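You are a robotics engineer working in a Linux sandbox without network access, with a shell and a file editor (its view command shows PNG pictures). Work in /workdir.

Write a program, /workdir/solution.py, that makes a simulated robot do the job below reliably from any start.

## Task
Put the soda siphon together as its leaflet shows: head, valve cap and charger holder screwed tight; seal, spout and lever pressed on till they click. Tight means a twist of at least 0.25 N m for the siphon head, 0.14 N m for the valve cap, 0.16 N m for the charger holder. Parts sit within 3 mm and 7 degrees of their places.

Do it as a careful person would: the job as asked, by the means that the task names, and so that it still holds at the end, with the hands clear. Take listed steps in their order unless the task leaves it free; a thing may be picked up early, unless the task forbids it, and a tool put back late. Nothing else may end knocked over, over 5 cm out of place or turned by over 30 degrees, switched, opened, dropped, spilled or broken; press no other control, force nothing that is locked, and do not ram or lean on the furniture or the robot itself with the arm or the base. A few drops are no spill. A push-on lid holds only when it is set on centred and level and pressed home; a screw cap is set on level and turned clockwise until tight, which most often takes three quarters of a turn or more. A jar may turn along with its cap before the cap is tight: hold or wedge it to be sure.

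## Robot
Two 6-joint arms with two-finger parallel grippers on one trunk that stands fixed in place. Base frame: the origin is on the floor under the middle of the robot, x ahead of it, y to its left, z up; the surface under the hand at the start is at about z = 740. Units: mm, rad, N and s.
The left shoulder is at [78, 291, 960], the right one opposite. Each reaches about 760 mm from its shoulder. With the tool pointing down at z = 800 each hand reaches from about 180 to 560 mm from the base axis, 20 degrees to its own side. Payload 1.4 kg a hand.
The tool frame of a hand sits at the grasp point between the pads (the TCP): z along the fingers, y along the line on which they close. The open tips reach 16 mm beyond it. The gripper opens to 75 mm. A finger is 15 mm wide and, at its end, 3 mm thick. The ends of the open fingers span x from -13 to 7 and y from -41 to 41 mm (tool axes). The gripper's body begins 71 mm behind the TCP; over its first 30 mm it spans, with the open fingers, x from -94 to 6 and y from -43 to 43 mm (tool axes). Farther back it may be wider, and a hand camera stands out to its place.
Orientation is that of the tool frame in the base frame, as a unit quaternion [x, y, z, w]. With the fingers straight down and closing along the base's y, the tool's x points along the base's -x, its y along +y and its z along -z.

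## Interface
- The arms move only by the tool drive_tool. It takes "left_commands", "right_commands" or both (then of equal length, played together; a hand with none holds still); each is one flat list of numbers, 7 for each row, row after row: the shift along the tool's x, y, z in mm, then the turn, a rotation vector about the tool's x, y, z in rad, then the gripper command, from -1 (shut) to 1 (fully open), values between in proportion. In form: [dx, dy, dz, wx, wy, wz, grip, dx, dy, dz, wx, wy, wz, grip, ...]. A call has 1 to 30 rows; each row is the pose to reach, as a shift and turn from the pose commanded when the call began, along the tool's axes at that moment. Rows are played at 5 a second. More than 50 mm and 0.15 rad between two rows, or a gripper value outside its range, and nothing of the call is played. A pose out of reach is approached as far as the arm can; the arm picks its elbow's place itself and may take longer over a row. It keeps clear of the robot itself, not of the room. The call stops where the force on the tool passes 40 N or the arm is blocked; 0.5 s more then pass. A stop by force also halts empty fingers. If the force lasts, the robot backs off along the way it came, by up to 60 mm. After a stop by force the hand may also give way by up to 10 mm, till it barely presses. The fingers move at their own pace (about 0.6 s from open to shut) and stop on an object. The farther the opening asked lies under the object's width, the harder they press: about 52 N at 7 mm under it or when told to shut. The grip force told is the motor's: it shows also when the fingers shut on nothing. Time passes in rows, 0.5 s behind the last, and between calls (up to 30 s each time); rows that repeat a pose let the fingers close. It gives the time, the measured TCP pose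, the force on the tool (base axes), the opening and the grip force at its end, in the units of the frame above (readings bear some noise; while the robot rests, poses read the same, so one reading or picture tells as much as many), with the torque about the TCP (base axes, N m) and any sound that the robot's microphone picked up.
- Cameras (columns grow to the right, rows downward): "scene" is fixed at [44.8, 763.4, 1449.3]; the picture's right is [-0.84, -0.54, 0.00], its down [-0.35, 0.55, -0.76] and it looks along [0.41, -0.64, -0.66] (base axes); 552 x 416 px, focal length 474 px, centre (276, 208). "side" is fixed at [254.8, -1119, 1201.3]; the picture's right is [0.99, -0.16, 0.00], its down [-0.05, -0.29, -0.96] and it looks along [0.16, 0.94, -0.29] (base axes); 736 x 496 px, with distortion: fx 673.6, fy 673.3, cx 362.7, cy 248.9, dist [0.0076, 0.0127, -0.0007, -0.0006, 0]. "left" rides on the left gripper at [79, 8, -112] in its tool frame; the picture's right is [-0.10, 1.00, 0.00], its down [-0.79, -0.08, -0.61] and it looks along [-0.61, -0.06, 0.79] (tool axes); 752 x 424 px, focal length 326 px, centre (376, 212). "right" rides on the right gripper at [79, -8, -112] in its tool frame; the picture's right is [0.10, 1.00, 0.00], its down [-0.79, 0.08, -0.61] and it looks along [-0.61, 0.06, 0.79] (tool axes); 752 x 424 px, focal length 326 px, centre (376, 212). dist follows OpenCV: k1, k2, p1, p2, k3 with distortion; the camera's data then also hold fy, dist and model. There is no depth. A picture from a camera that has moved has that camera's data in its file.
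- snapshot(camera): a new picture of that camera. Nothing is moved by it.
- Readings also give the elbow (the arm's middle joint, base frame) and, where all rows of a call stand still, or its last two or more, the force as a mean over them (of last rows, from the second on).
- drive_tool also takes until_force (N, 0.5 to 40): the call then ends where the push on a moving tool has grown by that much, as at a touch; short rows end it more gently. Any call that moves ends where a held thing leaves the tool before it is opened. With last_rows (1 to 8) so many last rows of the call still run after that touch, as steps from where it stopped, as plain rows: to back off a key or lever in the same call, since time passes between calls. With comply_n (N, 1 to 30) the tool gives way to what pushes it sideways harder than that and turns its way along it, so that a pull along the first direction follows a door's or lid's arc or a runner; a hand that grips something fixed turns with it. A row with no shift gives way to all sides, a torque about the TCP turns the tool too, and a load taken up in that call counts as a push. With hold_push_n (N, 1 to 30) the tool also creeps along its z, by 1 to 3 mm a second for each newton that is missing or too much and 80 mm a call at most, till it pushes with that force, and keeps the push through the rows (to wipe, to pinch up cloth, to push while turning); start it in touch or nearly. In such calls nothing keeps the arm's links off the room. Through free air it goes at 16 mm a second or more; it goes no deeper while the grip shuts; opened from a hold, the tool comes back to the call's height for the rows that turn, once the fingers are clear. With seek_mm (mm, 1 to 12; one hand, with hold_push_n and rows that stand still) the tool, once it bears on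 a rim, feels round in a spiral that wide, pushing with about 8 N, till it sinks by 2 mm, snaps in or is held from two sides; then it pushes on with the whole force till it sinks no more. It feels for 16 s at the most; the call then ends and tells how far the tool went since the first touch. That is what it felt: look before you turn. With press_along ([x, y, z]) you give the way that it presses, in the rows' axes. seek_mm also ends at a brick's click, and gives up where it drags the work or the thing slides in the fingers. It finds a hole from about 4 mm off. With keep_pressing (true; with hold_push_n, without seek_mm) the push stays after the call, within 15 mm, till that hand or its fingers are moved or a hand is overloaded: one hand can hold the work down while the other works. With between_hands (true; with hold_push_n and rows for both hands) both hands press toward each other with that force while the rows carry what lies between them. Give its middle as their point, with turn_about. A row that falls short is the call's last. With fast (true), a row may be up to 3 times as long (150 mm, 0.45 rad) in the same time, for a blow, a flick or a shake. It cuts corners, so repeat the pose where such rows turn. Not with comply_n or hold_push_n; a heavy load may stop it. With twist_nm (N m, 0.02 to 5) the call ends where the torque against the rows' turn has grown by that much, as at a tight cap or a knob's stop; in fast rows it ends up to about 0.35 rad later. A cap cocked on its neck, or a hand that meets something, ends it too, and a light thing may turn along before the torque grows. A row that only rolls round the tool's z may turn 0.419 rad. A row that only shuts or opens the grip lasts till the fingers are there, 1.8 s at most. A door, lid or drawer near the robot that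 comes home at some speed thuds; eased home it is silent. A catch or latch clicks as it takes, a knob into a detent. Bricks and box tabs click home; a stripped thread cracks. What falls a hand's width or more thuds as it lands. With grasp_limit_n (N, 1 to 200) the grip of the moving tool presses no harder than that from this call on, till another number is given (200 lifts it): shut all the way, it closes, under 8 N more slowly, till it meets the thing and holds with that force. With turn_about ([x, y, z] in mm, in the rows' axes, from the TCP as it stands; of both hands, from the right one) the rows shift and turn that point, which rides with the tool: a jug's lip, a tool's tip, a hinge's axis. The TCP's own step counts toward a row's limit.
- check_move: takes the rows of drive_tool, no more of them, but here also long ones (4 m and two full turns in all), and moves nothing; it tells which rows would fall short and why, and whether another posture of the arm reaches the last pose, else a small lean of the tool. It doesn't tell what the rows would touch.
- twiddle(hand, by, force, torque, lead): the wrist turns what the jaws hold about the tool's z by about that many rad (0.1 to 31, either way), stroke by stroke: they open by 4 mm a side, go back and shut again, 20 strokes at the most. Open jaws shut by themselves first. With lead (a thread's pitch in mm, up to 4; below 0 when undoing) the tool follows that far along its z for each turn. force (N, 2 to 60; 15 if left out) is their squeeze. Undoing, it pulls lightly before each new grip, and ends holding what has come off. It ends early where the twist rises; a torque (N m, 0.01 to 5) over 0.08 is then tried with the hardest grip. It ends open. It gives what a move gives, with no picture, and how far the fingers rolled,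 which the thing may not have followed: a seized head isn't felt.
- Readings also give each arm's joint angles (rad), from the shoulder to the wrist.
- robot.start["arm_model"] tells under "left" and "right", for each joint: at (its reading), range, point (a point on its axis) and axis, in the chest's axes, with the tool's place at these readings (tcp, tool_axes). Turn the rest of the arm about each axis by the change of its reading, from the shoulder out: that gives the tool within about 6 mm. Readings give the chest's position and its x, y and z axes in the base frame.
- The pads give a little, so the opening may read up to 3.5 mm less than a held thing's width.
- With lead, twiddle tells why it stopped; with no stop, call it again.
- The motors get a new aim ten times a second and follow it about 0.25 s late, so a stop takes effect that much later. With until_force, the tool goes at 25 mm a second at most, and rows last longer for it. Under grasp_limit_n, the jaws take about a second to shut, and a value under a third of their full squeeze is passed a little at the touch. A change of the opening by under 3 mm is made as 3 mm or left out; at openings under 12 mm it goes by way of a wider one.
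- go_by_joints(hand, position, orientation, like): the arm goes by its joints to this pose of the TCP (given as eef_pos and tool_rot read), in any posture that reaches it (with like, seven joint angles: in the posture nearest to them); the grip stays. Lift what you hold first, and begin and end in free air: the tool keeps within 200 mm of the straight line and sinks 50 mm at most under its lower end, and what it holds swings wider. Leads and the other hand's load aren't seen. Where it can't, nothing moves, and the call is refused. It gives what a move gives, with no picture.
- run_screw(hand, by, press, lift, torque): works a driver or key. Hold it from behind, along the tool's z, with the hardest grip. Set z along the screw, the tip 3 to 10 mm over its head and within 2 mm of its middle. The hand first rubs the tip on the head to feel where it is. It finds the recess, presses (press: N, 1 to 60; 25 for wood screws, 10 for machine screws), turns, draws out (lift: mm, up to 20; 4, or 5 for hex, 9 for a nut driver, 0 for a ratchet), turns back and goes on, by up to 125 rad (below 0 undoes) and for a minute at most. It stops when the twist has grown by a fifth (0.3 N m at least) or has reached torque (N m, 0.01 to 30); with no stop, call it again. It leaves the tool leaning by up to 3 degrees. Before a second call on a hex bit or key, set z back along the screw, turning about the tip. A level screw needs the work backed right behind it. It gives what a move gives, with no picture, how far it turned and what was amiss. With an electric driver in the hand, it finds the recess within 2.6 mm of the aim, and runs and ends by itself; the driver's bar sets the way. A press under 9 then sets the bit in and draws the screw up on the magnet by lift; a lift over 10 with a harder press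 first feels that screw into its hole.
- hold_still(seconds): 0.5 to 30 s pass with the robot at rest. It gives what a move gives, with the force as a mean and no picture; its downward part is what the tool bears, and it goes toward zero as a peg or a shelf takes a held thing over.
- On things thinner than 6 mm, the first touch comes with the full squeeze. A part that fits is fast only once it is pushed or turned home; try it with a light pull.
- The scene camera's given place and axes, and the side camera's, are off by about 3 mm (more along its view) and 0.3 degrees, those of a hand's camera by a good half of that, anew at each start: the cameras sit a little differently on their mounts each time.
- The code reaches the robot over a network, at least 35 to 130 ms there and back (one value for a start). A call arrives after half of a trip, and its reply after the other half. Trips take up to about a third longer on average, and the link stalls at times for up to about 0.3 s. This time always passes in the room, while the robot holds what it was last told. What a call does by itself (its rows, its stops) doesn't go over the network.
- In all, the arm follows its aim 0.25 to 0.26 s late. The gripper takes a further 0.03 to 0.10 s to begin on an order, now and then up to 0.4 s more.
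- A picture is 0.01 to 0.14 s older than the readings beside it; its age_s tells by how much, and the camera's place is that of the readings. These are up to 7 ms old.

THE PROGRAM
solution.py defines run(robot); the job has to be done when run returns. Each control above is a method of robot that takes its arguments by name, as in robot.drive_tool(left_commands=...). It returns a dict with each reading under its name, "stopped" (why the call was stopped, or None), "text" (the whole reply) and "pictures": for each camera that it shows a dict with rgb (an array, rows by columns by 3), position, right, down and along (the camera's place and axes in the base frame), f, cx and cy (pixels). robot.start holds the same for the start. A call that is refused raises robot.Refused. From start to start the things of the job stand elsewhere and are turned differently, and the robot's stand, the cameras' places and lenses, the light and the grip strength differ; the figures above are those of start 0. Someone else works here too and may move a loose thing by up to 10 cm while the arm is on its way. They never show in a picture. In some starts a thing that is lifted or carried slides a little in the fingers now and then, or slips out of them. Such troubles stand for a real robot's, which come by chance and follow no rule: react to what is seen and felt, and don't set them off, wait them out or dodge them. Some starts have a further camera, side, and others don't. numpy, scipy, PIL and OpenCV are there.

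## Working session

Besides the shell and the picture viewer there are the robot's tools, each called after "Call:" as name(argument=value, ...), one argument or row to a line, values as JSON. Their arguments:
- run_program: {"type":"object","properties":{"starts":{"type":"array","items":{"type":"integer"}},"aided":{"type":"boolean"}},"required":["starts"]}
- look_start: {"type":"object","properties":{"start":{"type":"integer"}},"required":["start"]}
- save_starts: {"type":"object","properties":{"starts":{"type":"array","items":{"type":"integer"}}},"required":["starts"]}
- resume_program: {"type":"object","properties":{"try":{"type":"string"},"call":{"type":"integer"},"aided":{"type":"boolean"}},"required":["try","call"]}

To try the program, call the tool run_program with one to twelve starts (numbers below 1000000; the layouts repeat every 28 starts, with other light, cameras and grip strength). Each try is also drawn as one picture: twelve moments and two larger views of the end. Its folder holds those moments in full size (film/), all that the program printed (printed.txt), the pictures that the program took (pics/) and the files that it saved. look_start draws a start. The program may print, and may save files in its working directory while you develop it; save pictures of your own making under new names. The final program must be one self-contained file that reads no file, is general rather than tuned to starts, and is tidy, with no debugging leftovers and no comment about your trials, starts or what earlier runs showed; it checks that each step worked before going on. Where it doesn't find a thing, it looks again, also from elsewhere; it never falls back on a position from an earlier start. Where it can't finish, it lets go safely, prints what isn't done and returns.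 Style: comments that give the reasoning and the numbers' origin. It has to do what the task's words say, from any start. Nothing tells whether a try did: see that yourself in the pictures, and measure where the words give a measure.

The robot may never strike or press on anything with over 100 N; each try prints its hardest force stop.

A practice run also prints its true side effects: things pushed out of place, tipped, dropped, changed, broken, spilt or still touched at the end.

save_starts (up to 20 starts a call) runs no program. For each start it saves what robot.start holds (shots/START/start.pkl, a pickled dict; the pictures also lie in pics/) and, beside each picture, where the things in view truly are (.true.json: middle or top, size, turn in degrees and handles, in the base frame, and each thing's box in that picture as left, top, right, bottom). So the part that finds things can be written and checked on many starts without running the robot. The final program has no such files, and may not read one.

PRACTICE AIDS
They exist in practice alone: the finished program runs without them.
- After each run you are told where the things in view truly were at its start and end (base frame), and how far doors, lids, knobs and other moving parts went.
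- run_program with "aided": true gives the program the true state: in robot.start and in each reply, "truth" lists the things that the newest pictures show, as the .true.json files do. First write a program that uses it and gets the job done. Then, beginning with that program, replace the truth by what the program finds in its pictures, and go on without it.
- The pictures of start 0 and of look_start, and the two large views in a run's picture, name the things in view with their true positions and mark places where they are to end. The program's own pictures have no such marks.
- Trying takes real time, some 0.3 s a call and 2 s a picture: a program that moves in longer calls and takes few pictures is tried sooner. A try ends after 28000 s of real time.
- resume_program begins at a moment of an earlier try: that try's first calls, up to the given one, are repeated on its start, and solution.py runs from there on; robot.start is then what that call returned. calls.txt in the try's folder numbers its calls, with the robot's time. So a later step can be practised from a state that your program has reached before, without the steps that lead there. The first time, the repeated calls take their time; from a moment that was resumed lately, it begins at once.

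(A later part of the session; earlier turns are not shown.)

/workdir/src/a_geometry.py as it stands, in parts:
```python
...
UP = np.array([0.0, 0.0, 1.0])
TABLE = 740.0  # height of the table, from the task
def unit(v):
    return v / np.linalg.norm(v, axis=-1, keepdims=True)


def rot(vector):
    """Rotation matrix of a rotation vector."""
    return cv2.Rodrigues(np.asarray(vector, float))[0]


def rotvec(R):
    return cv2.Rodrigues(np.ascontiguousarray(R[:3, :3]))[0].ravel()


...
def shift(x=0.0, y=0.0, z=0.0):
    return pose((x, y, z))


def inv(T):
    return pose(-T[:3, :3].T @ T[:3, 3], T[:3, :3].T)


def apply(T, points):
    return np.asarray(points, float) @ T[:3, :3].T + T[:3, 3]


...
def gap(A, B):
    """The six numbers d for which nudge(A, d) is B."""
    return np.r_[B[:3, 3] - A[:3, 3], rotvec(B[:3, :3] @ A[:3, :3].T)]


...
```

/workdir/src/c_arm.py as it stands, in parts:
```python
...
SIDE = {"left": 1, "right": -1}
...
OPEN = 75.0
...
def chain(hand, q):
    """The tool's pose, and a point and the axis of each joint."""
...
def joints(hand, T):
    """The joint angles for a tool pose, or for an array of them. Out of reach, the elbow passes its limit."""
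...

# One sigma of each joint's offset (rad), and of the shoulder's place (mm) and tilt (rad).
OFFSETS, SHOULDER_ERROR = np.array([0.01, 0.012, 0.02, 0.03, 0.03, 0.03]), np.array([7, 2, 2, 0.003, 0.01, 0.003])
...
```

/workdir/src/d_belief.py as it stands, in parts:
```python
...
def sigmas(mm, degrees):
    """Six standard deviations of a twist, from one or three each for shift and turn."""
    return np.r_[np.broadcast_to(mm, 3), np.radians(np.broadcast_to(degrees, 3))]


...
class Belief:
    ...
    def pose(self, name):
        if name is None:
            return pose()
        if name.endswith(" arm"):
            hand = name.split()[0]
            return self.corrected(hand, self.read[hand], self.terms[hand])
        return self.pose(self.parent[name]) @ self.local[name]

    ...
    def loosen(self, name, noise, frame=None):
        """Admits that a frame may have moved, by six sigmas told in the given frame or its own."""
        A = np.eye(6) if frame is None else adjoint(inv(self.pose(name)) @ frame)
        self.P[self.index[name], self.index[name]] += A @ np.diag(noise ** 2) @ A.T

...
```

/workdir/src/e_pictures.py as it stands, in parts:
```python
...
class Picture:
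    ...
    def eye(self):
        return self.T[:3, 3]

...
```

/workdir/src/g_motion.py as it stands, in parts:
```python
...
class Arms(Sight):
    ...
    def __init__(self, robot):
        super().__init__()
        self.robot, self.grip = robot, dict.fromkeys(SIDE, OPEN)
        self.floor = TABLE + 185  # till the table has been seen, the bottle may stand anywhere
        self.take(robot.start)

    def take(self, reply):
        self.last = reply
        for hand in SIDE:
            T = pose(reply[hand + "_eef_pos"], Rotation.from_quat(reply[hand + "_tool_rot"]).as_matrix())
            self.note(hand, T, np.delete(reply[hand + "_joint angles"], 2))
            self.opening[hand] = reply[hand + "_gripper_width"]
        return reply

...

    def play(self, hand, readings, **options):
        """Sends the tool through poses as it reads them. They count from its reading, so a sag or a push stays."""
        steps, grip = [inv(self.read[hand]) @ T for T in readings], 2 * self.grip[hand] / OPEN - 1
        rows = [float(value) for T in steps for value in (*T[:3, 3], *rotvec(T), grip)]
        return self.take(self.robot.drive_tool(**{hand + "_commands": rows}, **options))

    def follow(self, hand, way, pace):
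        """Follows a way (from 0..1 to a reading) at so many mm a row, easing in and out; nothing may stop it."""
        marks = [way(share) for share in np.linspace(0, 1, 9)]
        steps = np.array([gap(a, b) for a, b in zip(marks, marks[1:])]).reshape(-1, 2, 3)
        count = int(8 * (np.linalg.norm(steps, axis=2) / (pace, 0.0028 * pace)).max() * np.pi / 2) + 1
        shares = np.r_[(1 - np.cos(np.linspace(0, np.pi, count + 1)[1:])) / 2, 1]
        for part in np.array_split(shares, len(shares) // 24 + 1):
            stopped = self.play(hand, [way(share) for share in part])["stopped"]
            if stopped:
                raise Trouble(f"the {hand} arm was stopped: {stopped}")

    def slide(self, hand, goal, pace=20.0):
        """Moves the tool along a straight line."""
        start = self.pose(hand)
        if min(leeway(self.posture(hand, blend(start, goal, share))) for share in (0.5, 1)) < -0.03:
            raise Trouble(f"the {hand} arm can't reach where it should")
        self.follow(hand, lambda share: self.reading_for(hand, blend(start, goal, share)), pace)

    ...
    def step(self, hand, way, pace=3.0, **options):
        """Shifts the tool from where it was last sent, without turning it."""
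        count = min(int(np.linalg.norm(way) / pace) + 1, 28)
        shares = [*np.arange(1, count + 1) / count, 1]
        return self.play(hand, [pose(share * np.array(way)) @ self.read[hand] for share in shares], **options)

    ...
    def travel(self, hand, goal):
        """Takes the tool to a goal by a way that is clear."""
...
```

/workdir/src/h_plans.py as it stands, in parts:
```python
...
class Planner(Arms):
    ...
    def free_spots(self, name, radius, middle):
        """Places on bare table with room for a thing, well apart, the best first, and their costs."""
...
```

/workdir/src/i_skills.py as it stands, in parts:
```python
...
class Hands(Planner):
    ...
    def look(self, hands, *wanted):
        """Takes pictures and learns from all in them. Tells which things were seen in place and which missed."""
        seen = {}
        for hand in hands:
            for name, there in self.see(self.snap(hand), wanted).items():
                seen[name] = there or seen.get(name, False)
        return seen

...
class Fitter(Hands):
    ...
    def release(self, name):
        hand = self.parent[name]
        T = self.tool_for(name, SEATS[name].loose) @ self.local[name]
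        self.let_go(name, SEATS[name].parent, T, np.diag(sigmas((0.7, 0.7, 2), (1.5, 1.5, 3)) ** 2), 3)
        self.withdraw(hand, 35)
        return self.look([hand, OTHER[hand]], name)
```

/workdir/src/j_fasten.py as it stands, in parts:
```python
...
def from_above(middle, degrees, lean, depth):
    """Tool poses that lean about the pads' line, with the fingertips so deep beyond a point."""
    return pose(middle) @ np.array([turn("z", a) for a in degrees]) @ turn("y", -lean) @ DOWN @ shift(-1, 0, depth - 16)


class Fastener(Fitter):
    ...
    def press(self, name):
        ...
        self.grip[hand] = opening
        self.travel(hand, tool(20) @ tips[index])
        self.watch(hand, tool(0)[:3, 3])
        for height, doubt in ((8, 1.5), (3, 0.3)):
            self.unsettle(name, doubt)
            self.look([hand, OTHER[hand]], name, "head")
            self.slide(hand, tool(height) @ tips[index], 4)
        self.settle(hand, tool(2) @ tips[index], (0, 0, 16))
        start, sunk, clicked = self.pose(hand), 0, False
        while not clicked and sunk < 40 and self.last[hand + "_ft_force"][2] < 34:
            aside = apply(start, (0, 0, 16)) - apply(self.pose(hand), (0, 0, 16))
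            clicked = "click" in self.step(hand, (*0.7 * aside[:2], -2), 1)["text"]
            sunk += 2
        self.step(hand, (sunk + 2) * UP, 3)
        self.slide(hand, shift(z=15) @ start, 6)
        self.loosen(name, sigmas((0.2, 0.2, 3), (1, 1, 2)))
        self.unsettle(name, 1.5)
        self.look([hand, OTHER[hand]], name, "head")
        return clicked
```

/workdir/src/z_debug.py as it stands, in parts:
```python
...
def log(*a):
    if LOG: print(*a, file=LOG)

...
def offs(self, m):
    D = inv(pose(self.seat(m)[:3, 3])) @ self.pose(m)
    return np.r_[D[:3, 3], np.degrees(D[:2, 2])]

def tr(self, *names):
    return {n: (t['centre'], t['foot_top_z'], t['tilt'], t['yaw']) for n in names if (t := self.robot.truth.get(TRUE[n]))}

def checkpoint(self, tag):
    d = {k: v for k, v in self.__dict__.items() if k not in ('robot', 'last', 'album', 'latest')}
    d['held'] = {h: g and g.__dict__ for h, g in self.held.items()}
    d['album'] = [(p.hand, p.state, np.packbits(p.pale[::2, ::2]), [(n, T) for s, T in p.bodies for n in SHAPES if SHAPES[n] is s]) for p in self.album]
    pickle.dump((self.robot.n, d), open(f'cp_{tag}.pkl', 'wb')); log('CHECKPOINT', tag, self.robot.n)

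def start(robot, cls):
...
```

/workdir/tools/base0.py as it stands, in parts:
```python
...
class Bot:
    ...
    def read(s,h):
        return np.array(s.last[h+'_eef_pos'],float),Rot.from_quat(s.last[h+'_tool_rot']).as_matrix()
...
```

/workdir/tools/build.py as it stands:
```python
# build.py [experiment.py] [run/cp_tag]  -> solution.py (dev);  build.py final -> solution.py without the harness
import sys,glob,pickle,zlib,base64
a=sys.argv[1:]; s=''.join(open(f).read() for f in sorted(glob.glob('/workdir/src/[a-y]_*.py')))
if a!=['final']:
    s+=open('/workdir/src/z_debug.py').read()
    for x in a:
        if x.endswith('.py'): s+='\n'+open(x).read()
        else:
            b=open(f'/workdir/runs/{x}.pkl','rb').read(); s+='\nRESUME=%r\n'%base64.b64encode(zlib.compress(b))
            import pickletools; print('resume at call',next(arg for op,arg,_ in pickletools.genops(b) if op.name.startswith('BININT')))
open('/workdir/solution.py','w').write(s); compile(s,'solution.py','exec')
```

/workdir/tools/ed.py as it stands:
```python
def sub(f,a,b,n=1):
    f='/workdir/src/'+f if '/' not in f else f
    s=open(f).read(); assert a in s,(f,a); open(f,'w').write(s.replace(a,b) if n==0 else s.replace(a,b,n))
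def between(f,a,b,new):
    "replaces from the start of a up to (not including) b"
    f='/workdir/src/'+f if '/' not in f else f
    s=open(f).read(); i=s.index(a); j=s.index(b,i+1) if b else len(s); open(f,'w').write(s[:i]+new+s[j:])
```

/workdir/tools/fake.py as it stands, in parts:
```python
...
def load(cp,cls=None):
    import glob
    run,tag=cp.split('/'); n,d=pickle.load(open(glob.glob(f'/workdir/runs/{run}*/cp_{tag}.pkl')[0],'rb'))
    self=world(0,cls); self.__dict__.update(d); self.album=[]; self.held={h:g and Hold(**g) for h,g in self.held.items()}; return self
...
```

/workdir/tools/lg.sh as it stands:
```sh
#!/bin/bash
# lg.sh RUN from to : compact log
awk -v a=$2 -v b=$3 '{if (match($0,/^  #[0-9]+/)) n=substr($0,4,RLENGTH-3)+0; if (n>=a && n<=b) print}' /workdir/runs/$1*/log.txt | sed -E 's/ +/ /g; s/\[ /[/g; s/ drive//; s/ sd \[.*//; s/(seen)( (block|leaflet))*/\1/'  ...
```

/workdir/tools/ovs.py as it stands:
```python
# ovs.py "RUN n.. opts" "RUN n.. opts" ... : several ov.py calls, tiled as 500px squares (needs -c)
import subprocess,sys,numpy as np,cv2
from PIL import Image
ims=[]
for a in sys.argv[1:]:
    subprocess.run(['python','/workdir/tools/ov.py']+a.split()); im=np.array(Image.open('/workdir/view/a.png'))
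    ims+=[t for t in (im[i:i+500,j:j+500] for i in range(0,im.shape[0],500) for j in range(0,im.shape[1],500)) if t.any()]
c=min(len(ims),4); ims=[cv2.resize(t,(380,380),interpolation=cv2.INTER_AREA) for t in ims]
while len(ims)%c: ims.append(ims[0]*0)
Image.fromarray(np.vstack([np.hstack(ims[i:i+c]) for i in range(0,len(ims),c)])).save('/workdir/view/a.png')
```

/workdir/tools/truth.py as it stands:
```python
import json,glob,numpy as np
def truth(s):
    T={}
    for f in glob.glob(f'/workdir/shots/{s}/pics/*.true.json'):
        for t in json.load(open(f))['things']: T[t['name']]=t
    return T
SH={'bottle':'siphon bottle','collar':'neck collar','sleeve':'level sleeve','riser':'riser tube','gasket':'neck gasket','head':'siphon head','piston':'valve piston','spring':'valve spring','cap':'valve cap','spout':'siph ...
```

View /workdir/view/a.png

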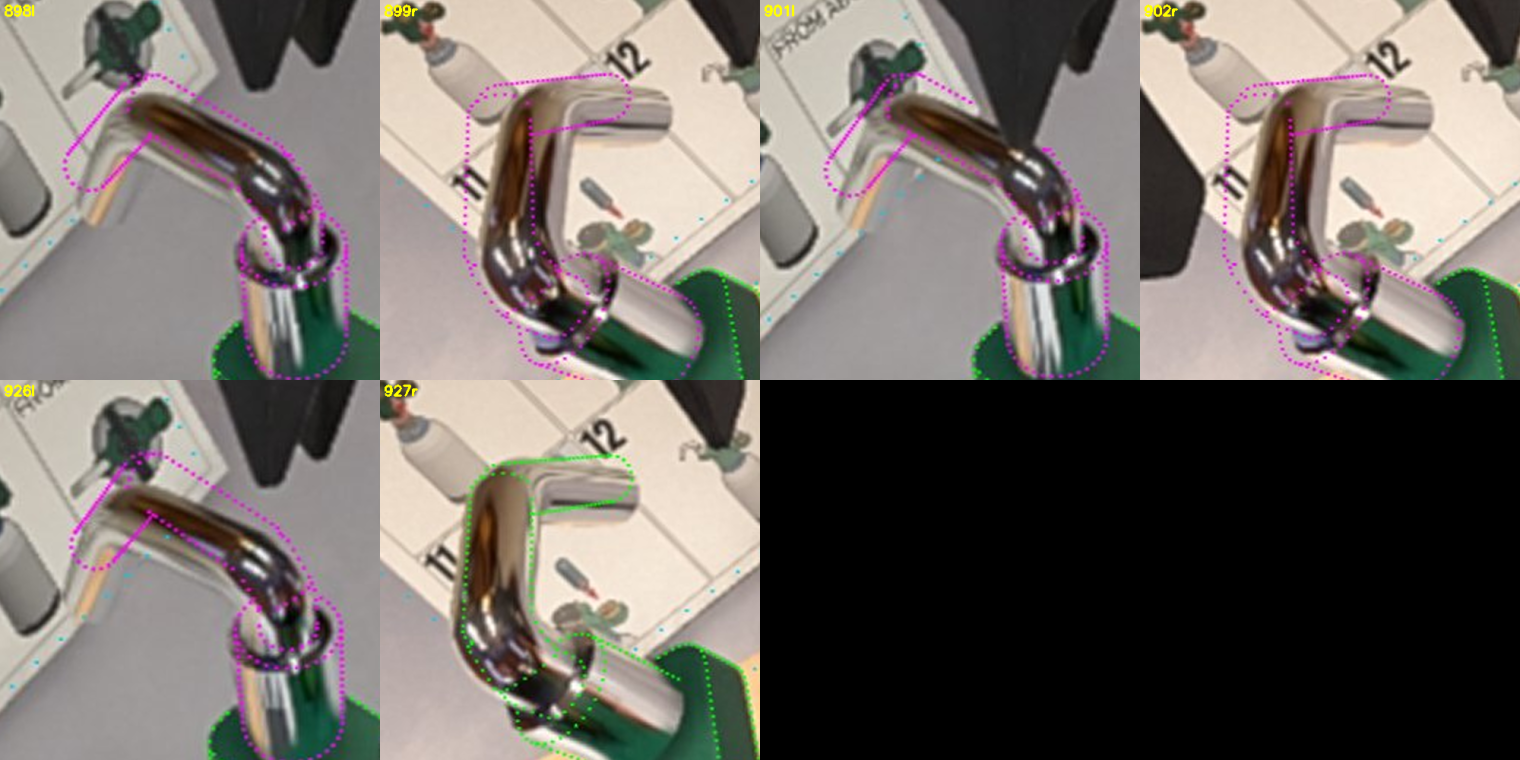

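```bash
cd /workdir; cat tools/lib.py; cat > tools/stiff.py <<'E'
exec(open('/workdir/tools/lib.py').read())
import glob,sys
def calls(run):
    f=open(glob.glob(f'/workdir/runs/{run}*/calls.pkl')[0],'rb'); out=[]
    while True:
        try: out.append(pickle.load(f))
        except EOFError: return out
X=[];Y=[]
for run in sys.argv[1:]:
    cs=calls(run); cmd={}; prev={}
    for n,k,kw,r in cs:
        if k!='drive_tool': cmd={}; continue
        h='left' if 'left_commands' in kw else 'right'; c=np.array(kw[h+'_commands'][-7:])
        q=np.delete(r[h+'_joint angles'],2); T=pose(r[h+'_eef_pos'],Rotation.from_quat(r[h+'_tool_rot']).as_matrix())
        _,pts,ax=chain(h,q); J=np.hstack([np.cross(ax,T[:3,3]-pts)/1000,ax]); tau=J@np.r_[r[h+'_ft_force'],r[h+'_ft_torque']]
        if h not in cmd or r['stopped'] or np.linalg.norm(c[:3])>16 or np.linalg.norm(c[3:6])>.01: cmd[h]=T; prev[h]=(np.zeros(6),tau); t0=tau; continue
        cmd[h]=cmd[h]@pose(c[:3],rot(c[3:6])); e=joints(h,T)-joints(h,cmd[h])
        X.append(e-prev[h][0]); Y.append(tau-prev[h][1])
X=np.array(X);Y=np.array(Y); print(len(X))
for j in range(6):
    k=X[:,j]@Y[:,j]/(X[:,j]@X[:,j]); print(j+1,'K',round(k,1),'inv',round((Y[:,j]@Y[:,j])/(X[:,j]@Y[:,j]),1),'range tau',np.abs(Y[:,j]).max().round(2),'e',np.abs(X[:,j]).max().round(3),'resid',(Y[:,j]-k*X[:,j]).std().round(3))
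E
python tools/stiff.py 030; python tools/stiff.py 027 028 029 030
```

```text
# loads the program's modules (src/a_*.py ...) into the caller's globals
import glob as _g, sys, pickle, time
sys.path.insert(0,'/workdir/tools')
for _f in sorted(_g.glob('/workdir/src/[a-y]_*.py')): exec(compile(open(_f).read(),_f,'exec'))
from PIL import Image
from truth import SH
np.set_printoptions(precision=2,suppress=True,linewidth=200)
def tile(ims,out='/workdir/view/a.png',cols=6):
    ims=list(ims)
    while len(ims)%cols: ims.append(ims[0]*0)
    Image.fromarray(np.vstack([np.hstack(ims[i:i+cols]) for i in range(0,len(ims),cols)])).save(out)
24
1 K 46.3 inv 1465.5 range tau 0.55 e 0.002 resid 0.278
2 K 403.7 inv 457.4 range tau 8.76 e 0.022 resid 1.19
3 K 357.6 inv 397.7 range tau 6.77 e 0.019 resid 1.305
4 K 15.8 inv 27.5 range tau 1.64 e 0.122 resid 0.578
5 K 16.9 inv 32.2 range tau 0.21 e 0.013 resid 0.074
6 K 10.4 inv 12.1 range tau 0.14 e 0.01 resid 0.029
166
1 K -103.6 inv -887.2 range tau 1.29 e 0.004 resid 0.379
2 K 374.8 inv 488.3 range tau 9.04 e 0.024 resid 1.526
3 K 247.8 inv 460.4 range tau 6.8 e 0.027 resid 1.82
4 K 8.7 inv 247.2 range tau 2.32 e 0.122 resid 0.958
5 K 5.5 inv 559.0 range tau 0.71 e 0.013 resid 0.158
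6 K 13.5 inv 71.1 range tau 0.53 e 0.026 resid 0.135
```

```bash
cd /workdir; cat > tools/stiff2.py <<'E'
exec(open('/workdir/tools/stiff.py').read().split('X=[]')[0])
run,a,b=sys.argv[1],int(sys.argv[2]),int(sys.argv[3]); cmd=None
for n,k,kw,r in calls(run):
    if not a<=n<=b: continue
    h='left' if 'left_commands' in kw else 'right'; c=np.array(kw[h+'_commands'][-7:])
    q=np.delete(r[h+'_joint angles'],2); T=pose(r[h+'_eef_pos'],Rotation.from_quat(r[h+'_tool_rot']).as_matrix())
    _,pts,ax=chain(h,q); J=np.hstack([np.cross(ax,T[:3,3]-pts)/1000,ax]); tau=J@np.r_[r[h+'_ft_force'],r[h+'_ft_torque']]
    cmd=T if cmd is None else cmd@pose(c[:3],rot(c[3:6]))
    print(n,'e mrad',((joints(h,T)-joints(h,cmd))*1000).round(0),'tau',tau.round(2),'tip',apply(T,(0,0,16)).round(1))
E
python tools/stiff2.py 030 903 925
```

```text
903 e mrad [0. 0. 0. 0. 0. 0.] tau [-0.37 -0.62 -1.52 -1.26  0.13 -0.11] tip [428.6  66.3 991.9]
904 e mrad [ 1.  2. -7.  5.  0.  1.] tau [-0.23 -0.59 -1.45 -1.2   0.11 -0.08] tip [428.4  65.7 990.9]
905 e mrad [ 1. -2.  1.  1.  0.  1.] tau [ 0.02  0.21  0.03 -0.09 -0.03 -0.06] tip [428.1  66.7 988.5]
906 e mrad [ 0. -3.  0.  0. -1.  1.] tau [-0.16 -0.68 -1.02 -0.67  0.06 -0.05] tip [428.8  66.2 987. ]
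907 e mrad [-1. -5. -2. -2. -2.  0.] tau [ 0.22 -2.03 -2.51 -1.37 -0.11 -0.02] tip [429.6  65.9 986.5]
908 e mrad [-1. -5. -6. -1. -1.  1.] tau [-0.04 -2.69 -2.93 -1.4  -0.01 -0.06] tip [429.6  65.9 986.1]
909 e mrad [ -1. -11.  -2.  -8.  -2.   1.] tau [ 0.16 -3.1  -2.94 -1.11 -0.08 -0.03] tip [429.7  65.8 985.3]
910 e mrad [  0.  -9. -12.  -3.  -2.  -0.] tau [-0.37 -3.73 -3.45 -1.27  0.05 -0.08] tip [429.4  65.4 985.2]
911 e mrad [ -0. -16.  -5. -13.  -1.   1.] tau [-0.04 -5.06 -3.65 -0.59 -0.07 -0.02] tip [429.7  65.7 984.6]
912 e mrad [ -0. -14. -12. -13.  -2.   1.] tau [-0.09 -4.97 -3.79 -0.81  0.02 -0.03] tip [430.5  64.9 984.2]
913 e mrad [ -1. -19.  -7. -30.  -1.  -0.] tau [-0.11 -5.82 -4.53 -1.07 -0.09 -0.06] tip [432.   64.6 983.6]
914 e mrad [ -0. -16. -15. -32.   1.   1.] tau [ 0.19 -6.35 -4.79 -0.99 -0.16  0.01] tip [432.   64.5 983.3]
915 e mrad [ -1. -25.  -3. -61.   1.   1.] tau [-0.46 -7.29 -5.4  -1.03  0.12 -0.08] tip [433.7  63.7 982.9]
916 e mrad [ -1. -19. -18. -52.   1.   0.] tau [ 0.04 -7.07 -5.56 -1.31 -0.06 -0.02] tip [431.5  65.  982.9]
917 e mrad [ -1. -23. -13. -71.   2.  -1.] tau [-0.11 -7.65 -5.64 -1.05  0.02 -0.03] tip [432.8  64.2 982.6]
918 e mrad [ -2. -22. -18. -76.   4.  -2.] tau [-0.57 -8.09 -6.07 -1.24  0.17 -0.06] tip [432.2  64.7 982. ]
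919 e mrad [ -2. -25. -13. -92.   5.  -1.] tau [-0.45 -8.51 -6.34 -1.24  0.11 -0.08] tip [432.4  64.3 981.4]
920 e mrad [ -1. -28. -12. -98.   7.  -2.] tau [-0.72 -8.25 -6.19 -1.24  0.22 -0.13] tip [431.3  65.1 980.9]
921 e mrad [   0.  -26.  -14. -103.   10.   -2.] tau [-0.57 -8.33 -6.56 -1.57  0.19 -0.11] tip [431.1  64.9 979.6]
922 e mrad [   1.  -29.  -13. -109.   12.   -2.] tau [-0.59 -8.52 -6.66 -1.54  0.18 -0.09] tip [430.8  65.2 979.2]
923 e mrad [  -0.  -27.  -17. -120.   12.   -2.] tau [-0.63 -9.13 -6.95 -1.48  0.23 -0.1 ] tip [432.8  64.3 978.7]
924 e mrad [-1. -7.  2. -8.  9. -0.] tau [ 0.21  0.82  1.93  1.48 -0.05  0.07] tip [410.8  78.3 998.4]
925 e mrad [  0. -10.   9. -11.   9.   1.] tau [ 0.49  0.66  1.76  1.54 -0.2   0.12] tip [ 428.1   66.6 1006.1]
```

```bash
cd /workdir; cat > tools/e4.py <<'E'
@brief
def run(robot):
    self=start(robot,Fastener); h='left'
    spot=next(self.free_spots('none',40,(380,300)))[0]; print(spot)
    self.grip[h]=0
    T=from_above((*spot,TABLE),[0],10,0)[0]
    self.travel(h,shift(z=40)@T); self.slide(h,shift(z=3)@T,8)
    sent=joints(h,self.read[h]); q0=sent.copy(); R0=self.read[h]
    def send(q):
        nonlocal sent
        qs=[sent+(q-sent)*s for s in (.25,.5,.75,1,1,1,1)]
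        r=self.play(h,[self.read[h]@inv(chain(h,sent)[0])@chain(h,x)[0] for x in qs]); sent=q
        qq=joints(h,self.read[h]); _,pts,ax=chain(h,qq); J=np.hstack([np.cross(ax,self.read[h][:3,3]-pts)/1000,ax]); tau=J@np.r_[r[h+'_ft_force'],r[h+'_ft_torque']]
        log('K e',((qq-sent)*1000).round(0),'tau',tau.round(2),'tip',apply(self.read[h],(0,0,16)).round(1),'F',r[h+'_ft_force'],r['stopped'])
    for d in (3,6,9,12,15): send(joints(h,shift(z=-d)@R0))
    q1=sent.copy()
    for j in (3,4):
        for a in (.04,.08,.12,.16,.08,0,-.04,-.08,-.12,-.16,-.08,0): send(q1+np.eye(6)[j]*a)
    for d in (18,21,24): send(joints(h,shift(z=-d)@R0))
    send(q0)
E
python tools/build.py tools/e4.py 029_start2805/cp_spout_in
```

```text
resume at call 886
```

Call:
resume_program(
  try="029_start2805",
  call=886,
  aided=true,
)

```text
start 2805: the program ran to its end; ended at 1559 s after 35 calls; force stops 1, the hardest at 42 N; side effects: sf spout is still touched; picture: runs/031_start2805/film.png
truly, at the start (base frame, mm): siphon bottle middle [497.0, 18.0, 832.0], turned -52.0 degrees; neck collar middle [287.0, -110.0, 744.0], turned -72.0 degrees; level sleeve middle [522.0, 326.0, 769.0], turned 156.0 degrees; riser tube middle [277.0, 89.0, 750.0], turned 174.0 degrees; neck gasket middle [445.0, 253.0, 743.0], turned 34.0 degrees; valve piston middle [598.0, -449.0, 758.0], turned -7.0 degrees; valve spring middle [519.0, -445.0, 746.0], turned -22.0 degrees; gas charger middle [331.0, 226.0, 772.0], turned 172.0 degrees; siphon head middle [621.0, -276.0, 771.0], turned 83.0 degrees; valve cap middle [361.0, -357.0, 747.0], turned -2.0 degrees; inlet seal middle [352.0, -35.0, 745.0], turned -65.0 degrees; charger holder middle [438.0, -355.0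, 756.0], turned 125.0 degrees; siphon spout middle [371.0, -265.0, 747.0], turned -71.0 degrees; siphon lever middle [288.0, -244.0, 749.0], turned 108.0 degrees; draining block middle [522.0, 221.0, 759.0], turned -96.0 degrees; walnut fudge bar middle [426.0, 560.0, 748.0], turned 4.0 degrees
truly, at the end (base frame, mm): siphon bottle middle [386.0, 65.0, 832.0], turned -96.0 degrees; neck collar middle [386.0, 65.0, 902.0], turned 36.0 degrees; valve piston middle [386.0, 65.0, 969.0], turned 101.0 degrees; gas charger middle [331.0, 226.0, 772.0], turned 172.0 degrees; siphon head middle [376.0, 56.0, 942.0], turned -180.0 degrees; valve cap middle [386.0, 65.0, 971.0], turned 77.0 degrees; inlet seal middle [352.0, -35.0, 745.0], turned -65.0 degrees; charger holder middle [438.0, -355.0, 756.0], turned 125.0 degrees; siphon spout middle [445.0, 65.0, 973.0], turned -179.0 degrees; siphon lever middle [288.0, -244.0, 749.0], turned 108.0 degrees; draining block middle [522.0, 221.0, 759.0], turned -96.0 degrees; walnut fudge bar middle [426.0, 560.0, 748.0], turned 4.0 degrees; leaflet middle [715.0, 62.0, 873.0], turned -80.0 degrees; brown mailer right inner wall middle [384.0, 689.0, 741.0], turned to 0.0 degrees (shut 90.0, open 0.0); brown mailer right wall top middle [384.0, 722.0, 741.0], turned to 0.0 degrees (shut 90.0, open 0.0); brown mailer right outer wall middle [384.0, 756.0, 741.0], turned to -0.0 degrees (shut 90.0, open 0.0)
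truly, parts that move: brown mailer right inner wall turns from 90 (shut) to 0 (open) degrees: 0 at the start, 0 to 0 on the way, 0 at the end; brown mailer right wall top turns from 90 (shut) to 0 (open) degrees: 0 at the start, 0 to 0 on the way, 0 at the end; brown mailer right outer wall turns from 90 (shut) to 0 (open) degrees: -0 at the start, -0 to -0 on the way, -0 at the end
[380 310]
```

```bash
cd /workdir; grep '^K' runs/031*/log.txt | sed -E 's/ +/ /g'
```

```text
K e [ 0. -7. -3. 10. 0. 0.] tau [ 0.38 -1.96 -1.12 0.04 -0.15 0.08] tip [383.6 317.2 740.1] F [0.3, -1.3, 6.6] None
K e [ 1. -12. -4. 18. 0. 1.] tau [-0.07 -4.32 -1.41 0.8 0.11 -0.04] tip [383.2 316.8 739. ] F [-3.0, 0.1, 16.4] None
K e [ -0. -16. -13. 37. -0. -2.] tau [ 0.06 -6.09 -2.08 1.09 0.03 -0.01] tip [383.1 317.3 738.6] F [-3.8, -0.4, 22.9] None
K e [ 2. -22. -12. 46. 0. 0.] tau [ 0.15 -8.46 -4.14 0.57 -0.06 0.02] tip [381.7 316.5 737.3] F [-1.2, -0.6, 29.3] None
K e [ 1. -22. -14. 55. 0. -1.] tau [ 0.33 -8.51 -3.66 0.95 -0.1 0.03] tip [380.1 317. 734.6] F [-2.5, -1.2, 30.5] None
K e [ 1. -15. -24. 35. 1. -1.] tau [-0.09 -8.7 -4.16 0.68 0.13 -0.06] tip [378.1 316.9 734.3] F [-1.2, 0.3, 30.2] None
K e [ 1. -22. -12. -16. 0. -1.] tau [ 0.16 -8.97 -5.64 -0.36 -0. 0.01] tip [377.1 316.7 734.6] F [2.9, -0.4, 28.4] None
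K e [ 1. -21. -14. -47. -2. -2.] tau [-0.18 -9.21 -6.37 -0.84 0.1 0. ] tip [375.4 316.4 734.6] F [4.7, 0.7, 27.8] None
K e [ -0. -23. -16. -82. -2. -2.] tau [ 0.18 -9.12 -6.99 -1.36 -0.05 0.07] tip [375.2 316.8 735.3] F [6.8, -0.4, 26.0] None
K e [ 3. -21. -15. -12. -1. -1.] tau [ 0.25 -8.42 -4.51 0.22 -0.14 0.03] tip [377.3 316. 734.7] F [0.2, -0.8, 28.1] None
K e [ 1. -19. -18. 63. 0. -1.] tau [ 0.06 -8.83 -3.92 0.92 0.03 -0.02] tip [379.5 317. 734.6] F [-2.2, -0.3, 31.4] None
K e [ 2. -20. -17. 97. 1. 2.] tau [-0.06 -9.25 -3.49 1.4 0.05 -0.01] tip [380.8 316.6 734.7] F [-4.3, -0.1, 34.1] None
K e [ 1. -23. -11. 128. 0. -1.] tau [ -0.28 -10.28 -3.95 1.55 0.18 -0.09] tip [381.1 316.9 734.5] F [-4.5, 0.7, 38.1] None
K e [ -1. -22. -14. 168. -2. -3.] tau [ 0.09 -9.01 -1.9 2.51 -0.01 0.04] tip [382.1 317.3 734.7] F [-8.9, -0.9, 36.5] None
K e [ -0. -38. -12. 226. -2. -4.] tau [ 0.15 -4.11 -1.63 0.64 -0.06 -0.01] tip [380.3 317. 739.2] F [-1.7, -0.5, 15.3] stopped in row 4 (left hand): the force on the tool passed its limit at 42 N (the readings are from after the stop); the commanded pose is now the measured one
K e [ 2. -35. -19. 163. 0. -2.] tau [ 0.19 -3.57 -2.12 -0.06 -0.13 -0.03] tip [377.9 316.5 739.5] F [0.6, -0.4, 11.5] None
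K e [ 2. -36. -13. 89. 1. -2.] tau [ 0.02 -3.71 -4.69 -1.99 0.02 -0.02] tip [374.2 316.5 739.1] F [8.4, 0.4, 6.7] None
K e [ 3. -30. -23. 116. -23. 2.] tau [ 0.47 -2.59 -2.42 -0.74 -0.31 0.03] tip [370.6 318.9 739.5] F [3.2, -1.2, 6.4] None
K e [ 2. -33. -19. 116. -50. 8.] tau [ 1. -3.13 -2.86 -0.86 -0.61 0.11] tip [369.2 320.9 739.6] F [3.7, -2.9, 7.8] None
K e [ 4. -30. -19. 144. -38. 10.] tau [ 0.5 -2.35 -1.74 -0.23 -0.32 0.09] tip [360.6 329.6 740.1] F [1.7, -1.6, 7.1] None
K e [ 2. -31. -11. 153. -42. 6.] tau [ 1.04 -2.46 -3.02 -1.17 -0.47 0.12] tip [354.9 336.7 740.5] F [5.6, -2.9, 4.9] None
K e [ -1. -31. -13. 156. 18. -3.] tau [ 0.18 -2.37 -2.86 -1.11 0.12 -0.02] tip [354.9 334.4 740.3] F [5.1, 0.0, 4.7] None
K e [ -3. -28. -17. 161. 75. -19.] tau [-1.19 -2.89 -2.7 -0.69 0.89 -0.18] tip [354.9 331.4 739.9] F [3.7, 4.3, 7.6] None
K e [ -3. -30. -15. 164. 79. -27.] tau [-1.47 -2.13 -1.96 -0.54 1.07 -0.24] tip [354.1 325.4 739.8] F [2.4, 5.2, 5.5] None
K e [ -2. -32. -12. 166. 91. -27.] tau [-1.56 -2.17 -1.45 -0.09 1.13 -0.25] tip [353. 319.8 739.7] F [0.8, 5.4, 6.9] None
K e [ -4. -30. -16. 174. 91. -30.] tau [-1.38 -2.33 -2.04 -0.47 1.02 -0.27] tip [352.2 313.2 739.6] F [2.4, 5.0, 6.4] None
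K e [ -0. -30. -13. 175. 86. -25.] tau [-1.61 -2.8 -2.35 -0.45 1.01 -0.28] tip [351.3 303.5 739.5] F [2.7, 5.7, 8.0] None
K e [ -2. -29. -15. 177. 14. -16.] tau [-0.69 -2.35 -1.38 0.08 0.39 -0.16] tip [351. 305.2 739.5] F [0.5, 2.6, 8.0] None
K e [ 1. -29. -14. 177. -38. 1.] tau [ 0.49 -2.27 -1.59 -0.14 -0.38 0.04] tip [351. 308.6 739.4] F [1.4, -1.5, 7.1] None
K e [ 1. -37. -15. 185. -36. 1.] tau [ 0.35 -4.74 -3.84 -0.61 -0.39 0.08] tip [350.9 309.1 738.9] F [4.7, -1.1, 14.0] None
K e [ 1. -44. -13. 192. -36. -1.] tau [ 0.5 -6. -3.43 0.35 -0.4 0.07] tip [349.9 309. 737.7] F [1.6, -1.6, 20.9] None
K e [ 2. -48. -16. 205. -36. -0.] tau [ 0.53 -8.49 -5.74 -0.16 -0.4 0.07] tip [349. 308.7 736.7] F [5.2, -1.6, 27.7] None
K e [ 3. -11. -28. 212. -9. 1.] tau [ 0. 0.52 0.24 -0.13 -0.06 0. ] tip [343.6 313. 752.9] F [0.0, 0.0, -2.1] None
```

```bash
cd /workdir
cat > /tmp/p.py <<'E'
exec(open('/workdir/tools/ed.py').read())
sub('c_arm.py','''# One sigma of each joint's offset''','''# N m per rad by which each joint is commanded beyond where it stands, measured by pressing on the table.
# The two large joints are set lower than that, for what the links give besides.
STIFFNESS = np.array([400, 260, 220, 14, 12.5, 9])


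def leading(hand, T, force):
    """The pose to command so that the fingertips, held at T, push with a force."""
    if not force.any():
        return T
    q = joints(hand, T)
    _, points, axes = chain(hand, q)
    return chain(hand, q + np.cross(axes, apply(T, (0, 0, 12)) - points) @ force / 1000 / STIFFNESS)[0]


# One sigma of each joint's offset''')
sub('g_motion.py','''        self.robot, self.grip = robot, dict.fromkeys(SIDE, OPEN)
''','''        self.robot, self.grip = robot, dict.fromkeys(SIDE, OPEN)
        self.force = {hand: np.zeros(3) for hand in SIDE}  # what each hand is made to push with
''')
between('g_motion.py','    def play(','    def follow(','''    def play(self, hand, readings, force=None, **options):
        """Sends the tool through poses as it reads them, and changes its push to a force on the way.

        The poses count from the present reading, so a sag or a push stays.
        """
        forces = np.linspace(self.force[hand], self.force[hand] if force is None else force, len(readings) + 1)
        sent, *goals = [leading(hand, T, push) for T, push in zip([self.read[hand], *readings], forces)]
        grip = 2 * self.grip[hand] / OPEN - 1
        rows = [float(value) for T in inv(sent) @ goals for value in (*T[:3, 3], *rotvec(T), grip)]
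        reply = self.take(self.robot.drive_tool(**{hand + "_commands": rows}, **options))
        # After a stop the robot commands the pose that it reads, which ends any push.
        self.force[hand] = forces[-1] * (not reply["stopped"])
        return reply

    def bear(self, hand, force):
        """Pushes with a force on what the hand touches or holds."""
        return self.play(hand, [self.read[hand]] * (2 + int(np.linalg.norm(force - self.force[hand]) / 3)), force)

''')
between('j_fasten.py','        start, sunk, clicked =','        self.slide(hand, shift(z=15) @ start, 6)','''        start, clicked = self.pose(hand), False
        way = unit(self.pose("bottle")[:3, 3] - apply(start, (0, 0, 16)))
        self.lower_till(hand)
        for force in range(4, 60, 4):
            reply = self.bear(hand, force * way)
            log('PUSH', force, apply(self.pose(hand), (0, 0, 16)), np.degrees(gap(start, self.pose(hand))[3:]), reply[hand + '_ft_force'])
            clicked = "click" in reply["text"]
            if clicked or reply["stopped"] or np.linalg.norm(reply[hand + "_ft_force"]) > 35:
                break
        self.bear(hand, np.zeros(3))
''')
sub('j_fasten.py','''        self.lower_till(hand)
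''','''        self.step(hand, -4 * UP, 1)
''')
E
python /tmp/p.py; cat > tools/e2.py <<'E'
@brief
def run(robot):
    self=start(robot,Fastener)
    self.release('spout'); self.loosen('spout',sigmas(0,(0,6,0))); self.look(SIDE,'spout'); print('spout',offs(self,'spout').round(1),tr(self,'spout')); print('click',self.press('spout'),offs(self,'spout').round(1),tr(self,'spout'))
    checkpoint(self,'seal')
E
python tools/build.py tools/e2.py 029_start2805/cp_spout_in
```

```text
resume at call 886
```

Call:
resume_program(
  try="029_start2805",
  call=886,
  aided=true,
)

```text
start 2805: the program ran to its end; ended at 1546 s after 35 calls; force stops 0; side effects: none; picture: runs/032_start2805/film.png
truly, at the start (base frame, mm): siphon bottle middle [497.0, 18.0, 832.0], turned -52.0 degrees; neck collar middle [287.0, -110.0, 744.0], turned -72.0 degrees; level sleeve middle [522.0, 326.0, 769.0], turned 156.0 degrees; riser tube middle [277.0, 89.0, 750.0], turned 174.0 degrees; neck gasket middle [445.0, 253.0, 743.0], turned 34.0 degrees; valve piston middle [598.0, -449.0, 758.0], turned -7.0 degrees; valve spring middle [519.0, -445.0, 746.0], turned -22.0 degrees; gas charger middle [331.0, 226.0, 772.0], turned 172.0 degrees; siphon head middle [621.0, -276.0, 771.0], turned 83.0 degrees; valve cap middle [361.0, -357.0, 747.0], turned -2.0 degrees; inlet seal middle [352.0, -35.0, 745.0], turned -65.0 degrees; charger holder middle [438.0, -355.0, 756.0], turned 125.0 degrees; siphon spout middle [371.0, -265.0, 747.0], turned -71.0 degrees; siphon lever middle [288.0, -244.0, 749.0], turned 108.0 degrees; draining block middle [522.0, 221.0, 759.0], turned -96.0 degrees; walnut fudge bar middle [426.0, 560.0, 748.0], turned 4.0 degrees
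truly, at the end (base frame, mm): siphon bottle middle [386.0, 65.0, 832.0], turned -96.0 degrees; neck collar middle [386.0, 65.0, 902.0], turned 36.0 degrees; valve piston middle [386.0, 65.0, 969.0], turned 100.0 degrees; gas charger middle [331.0, 226.0, 772.0], turned 172.0 degrees; siphon head middle [376.0, 56.0, 942.0], turned -180.0 degrees; valve cap middle [386.0, 65.0, 971.0], turned 77.0 degrees; inlet seal middle [352.0, -35.0, 745.0], turned -65.0 degrees; charger holder middle [438.0, -355.0, 756.0], turned 125.0 degrees; siphon spout middle [445.0, 69.0, 970.0], turned -168.0 degrees; siphon lever middle [288.0, -244.0, 749.0], turned 108.0 degrees; draining block middle [522.0, 221.0, 759.0], turned -96.0 degrees; leaflet middle [715.0, 62.0, 873.0], turned -80.0 degrees
spout [0.1 0.  1.3 1.2 0.5] {'spout': ([447.0, 68.0, 969.0], [947.0, 991.0], 6, -172.0)}
click False [ 0.  -0.1 -0.5  1.6  0.1] {'spout': ([445.0, 69.0, 970.0], [951.0, 988.0], 0, -168.0)}
```

```bash
cd /workdir; tools/lg.sh 032 898 945 200 | grep -v '^ #.* l n[34] '
```

```text
 #898 1512.4 l n13 [-24.59 -27.97 8.59 -0. -0.09 0.81 -1. ] -> [425.3, 70.8, 1023.1] F [-4.8, 2.5, -3.7] M [-0.04, -0.01, 0.04] w 0.0 38.3 
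 #899 1517.8 r n22 [128.22 428.77 32.11 -0.44 0.35 0.02 1. ] -> [429.9, -4.5, 973.4] F [-4.9, -1.7, -0.7] M [-0.05, 0.01, 0.02] w 75.0 0.0 
 #900 look l seen HEAD hol cap lev SPOUT 
 #901 look r seen HEAD | MISSED SPOUT
 #902 1521.7 l n7 [4.83 -1.07 11.79 -0. 0. -0. -1. ] -> [423.7, 71.4, 1008.7] F [4.4, -2.7, 1.0] M [0.04, 0.05, 0.0] w 0.0 38.3 
 #903 look l seen HEAD hol cap lev SPOUT 
 #904 look r seen HEAD SPOUT 
 #905 1525.2 l n5 [-1.68 0.08 2.43 0. -0.01 -0.02 -1. ] -> [425.7, 70.1, 1006.7] F [4.0, -2.2, 1.8] M [0.03, 0.05, -0.03] w 0.0 38.6 
 #906 1526.2 l n2 [0.11 -0.14 0.35 0. 0. 0. -1. ] -> [425.6, 70.1, 1006.7] F [3.6, -2.5, 2.0] M [0.01, 0.04, -0.02] w 0.0 39.2 
 #907 1527.1 l n2 [0.08 -0.11 0.36 0. 0. 0. -1. ] -> [425.3, 70.0, 1005.8] F [4.8, -2.9, 1.9] M [0.0, 0.05, -0.04] w 0.0 38.5 
 #908 1528.9 l n6 [1.33 -0.02 3.77 0. 0. 0. -1. ] -> [426.4, 68.8, 1002.4] F [4.8, -3.0, 3.9] M [0.0, 0.06, -0.02] w 0.0 38.7 
PUSH 4 [420.58 61.15 984.54] [-0.3 0.39 0.33] [5.4, -2.9, 8.0]
PUSH 8 [419.36 61.69 983.94] [-0.23 0.86 0.23] [3.8, -2.0, 12.8]
PUSH 12 [417.56 62.31 982.73] [-0.02 1.38 0.11] [-3.0, 1.7, 10.9]
PUSH 16 [415.49 62.78 981.74] [0.17 1.69 0.37] [1.1, 1.3, 19.0]
PUSH 20 [414.05 63.94 979.23] [0.36 2.26 0.53] [1.5, 0.9, 22.1]
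PUSH 24 [414.39 62.74 977.93] [0.33 2.51 0.51] [2.9, 0.3, 25.3]
PUSH 28 [414.29 62.71 974.39] [0.62 2.88 0.31] [3.0, 2.2, 24.0]
PUSH 32 [414.09 62.99 973.22] [0.5 2.93 0.4 ] [4.7, 0.2, 30.1]
PUSH 36 [413.64 63. 972.32] [0.57 3.14 0.4 ] [6.3, -0.2, 37.6]
 #918 1542.8 l n14 [-49.28 12.01 -31.5 -0.08 -0.26 0.04 -1. ] -> [423.1, 70.2, 1001.5] F [-0.5, 0.2, -0.6] M [-0.08, 0.01, 0.02] w 0.0 38.4 
 #919 1544.8 l n7 [-7.52 1.3 -17.55 -0.01 -0.01 0.01 -1. ] -> [424.6, 69.5, 1021.2] F [2.0, -0.4, 2.4] M [-0.05, 0.02, 0.06] w 0.0 38.7 
 #920 look l seen HEAD hol cap lev SPOUT 
 #921 look r seen HEAD SPOUT 
CHECKPOINT seal 921
```

```bash
cd /workdir; grep -E '^  #9(09|1[0-9])' runs/032*/log.txt | sed -E 's/ +/ /g' | cut -c1-220; python - <<'E'
exec(open('/workdir/tools/stiff.py').read().split('X=[]')[0])
keys=set()
for run in ('026','027','028','029','032'):
    for n,k,kw,r in calls(run): keys|=set(r.keys())
print(keys)
E
rm -f view/a.png; python tools/ovs.py "032 903 904 920 921 -c spout:70" "032 903 904 920 921 -c spout:70 -r"
```

```text
 #909 1530.1 drive l n3 [ 7.24 -2.19 2.64 0.01 0.03 -0. -1. ] -> [423.9, 69.4, 1000.9] F [5.4, -2.9, 8.0] M [0.02, -0.02, 0.03] w 0.0 38.9 
 #910 1531.2 drive l n3 [ 7.04 -2.01 2.61 0.01 0.03 -0. -1. ] -> [422.8, 69.9, 1000.3] F [3.8, -2.0, 12.8] M [0.01, 0.02, 0.0] w 0.0 38.8 
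 #911 1532.4 drive l n3 [ 6.79 -1.91 2.6 0.01 0.03 -0. -1. ] -> [421.1, 70.5, 999.1] F [-3.0, 1.7, 10.9] M [-0.01, -0.08, 0.01] w 0.0 38.8 
 #912 1533.6 drive l n3 [ 6.51 -1.82 2.58 0.01 0.03 -0. -1. ] -> [419.1, 70.9, 998.1] F [1.1, 1.3, 19.0] M [-0.06, -0.08, -0.06] w 0.0 38.6 
 #913 1534.8 drive l n3 [ 6.31 -1.74 2.55 0.01 0.03 -0. -1. ] -> [417.8, 72.0, 995.6] F [1.5, 0.9, 22.1] M [-0.08, -0.07, -0.02] w 0.0 38.8 
 #914 1535.9 drive l n3 [ 6.06 -1.64 2.53 0.01 0.03 -0. -1. ] -> [418.2, 70.8, 994.3] F [2.9, 0.3, 25.3] M [-0.12, -0.13, 0.02] w 0.0 39.1 ['heard: snap']
 #915 1537.1 drive l n3 [ 5.93 -1.56 2.52 0.01 0.03 -0. -1. ] -> [418.2, 70.7, 990.8] F [3.0, 2.2, 24.0] M [-0.2, -0.15, 0.01] w 0.0 38.1 
 #916 1538.3 drive l n3 [ 5.72 -1.53 2.52 0.01 0.03 -0. -1. ] -> [418.0, 71.0, 989.6] F [4.7, 0.2, 30.1] M [-0.18, -0.22, -0.04] w 0.0 38.5 
 #917 1539.4 drive l n3 [ 5.68 -1.48 2.48 0.01 0.03 -0. -1. ] -> [417.6, 71.0, 988.7] F [6.3, -0.2, 37.6] M [-0.24, -0.31, -0.01] w 0.0 38.2 
 #918 1542.8 drive l n14 [-49.28 12.01 -31.5 -0.08 -0.26 0.04 -1. ] -> [423.1, 70.2, 1001.5] F [-0.5, 0.2, -0.6] M [-0.08, 0.01, 0.02] w 0.0 38.4 
 #919 1544.8 drive l n7 [ -7.52 1.3 -17.55 -0.01 -0.01 0.01 -1. ] -> [424.6, 69.5, 1021.2] F [2.0, -0.4, 2.4] M [-0.05, 0.02, 0.06] w 0.0 38.7 
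{'text', 'left_joint angles', 'stopped in row 4 (left hand)', 'right_gripper_width', 'left_ft_force', 'stopped', 'left_mean force', 'right_ft_force', "left joints allow a turn about the tool's z of", 'stopped in row 7 (left hand)', "right joints allow a turn about the tool's z of", 'left_elbow', 'left_ft_torque', 'right_gripper_force', 'right_tool_rot', 'right_elbow', 'right_mean force', 'heard', 'time_s', 'left_gripper_force', 'right_joint angles', 'right_eef_pos', 'left_gripper_width', 'chest axes', 'right_ft_torque', 'left_tool_rot', 'left_eef_pos', 'chest position'}
```

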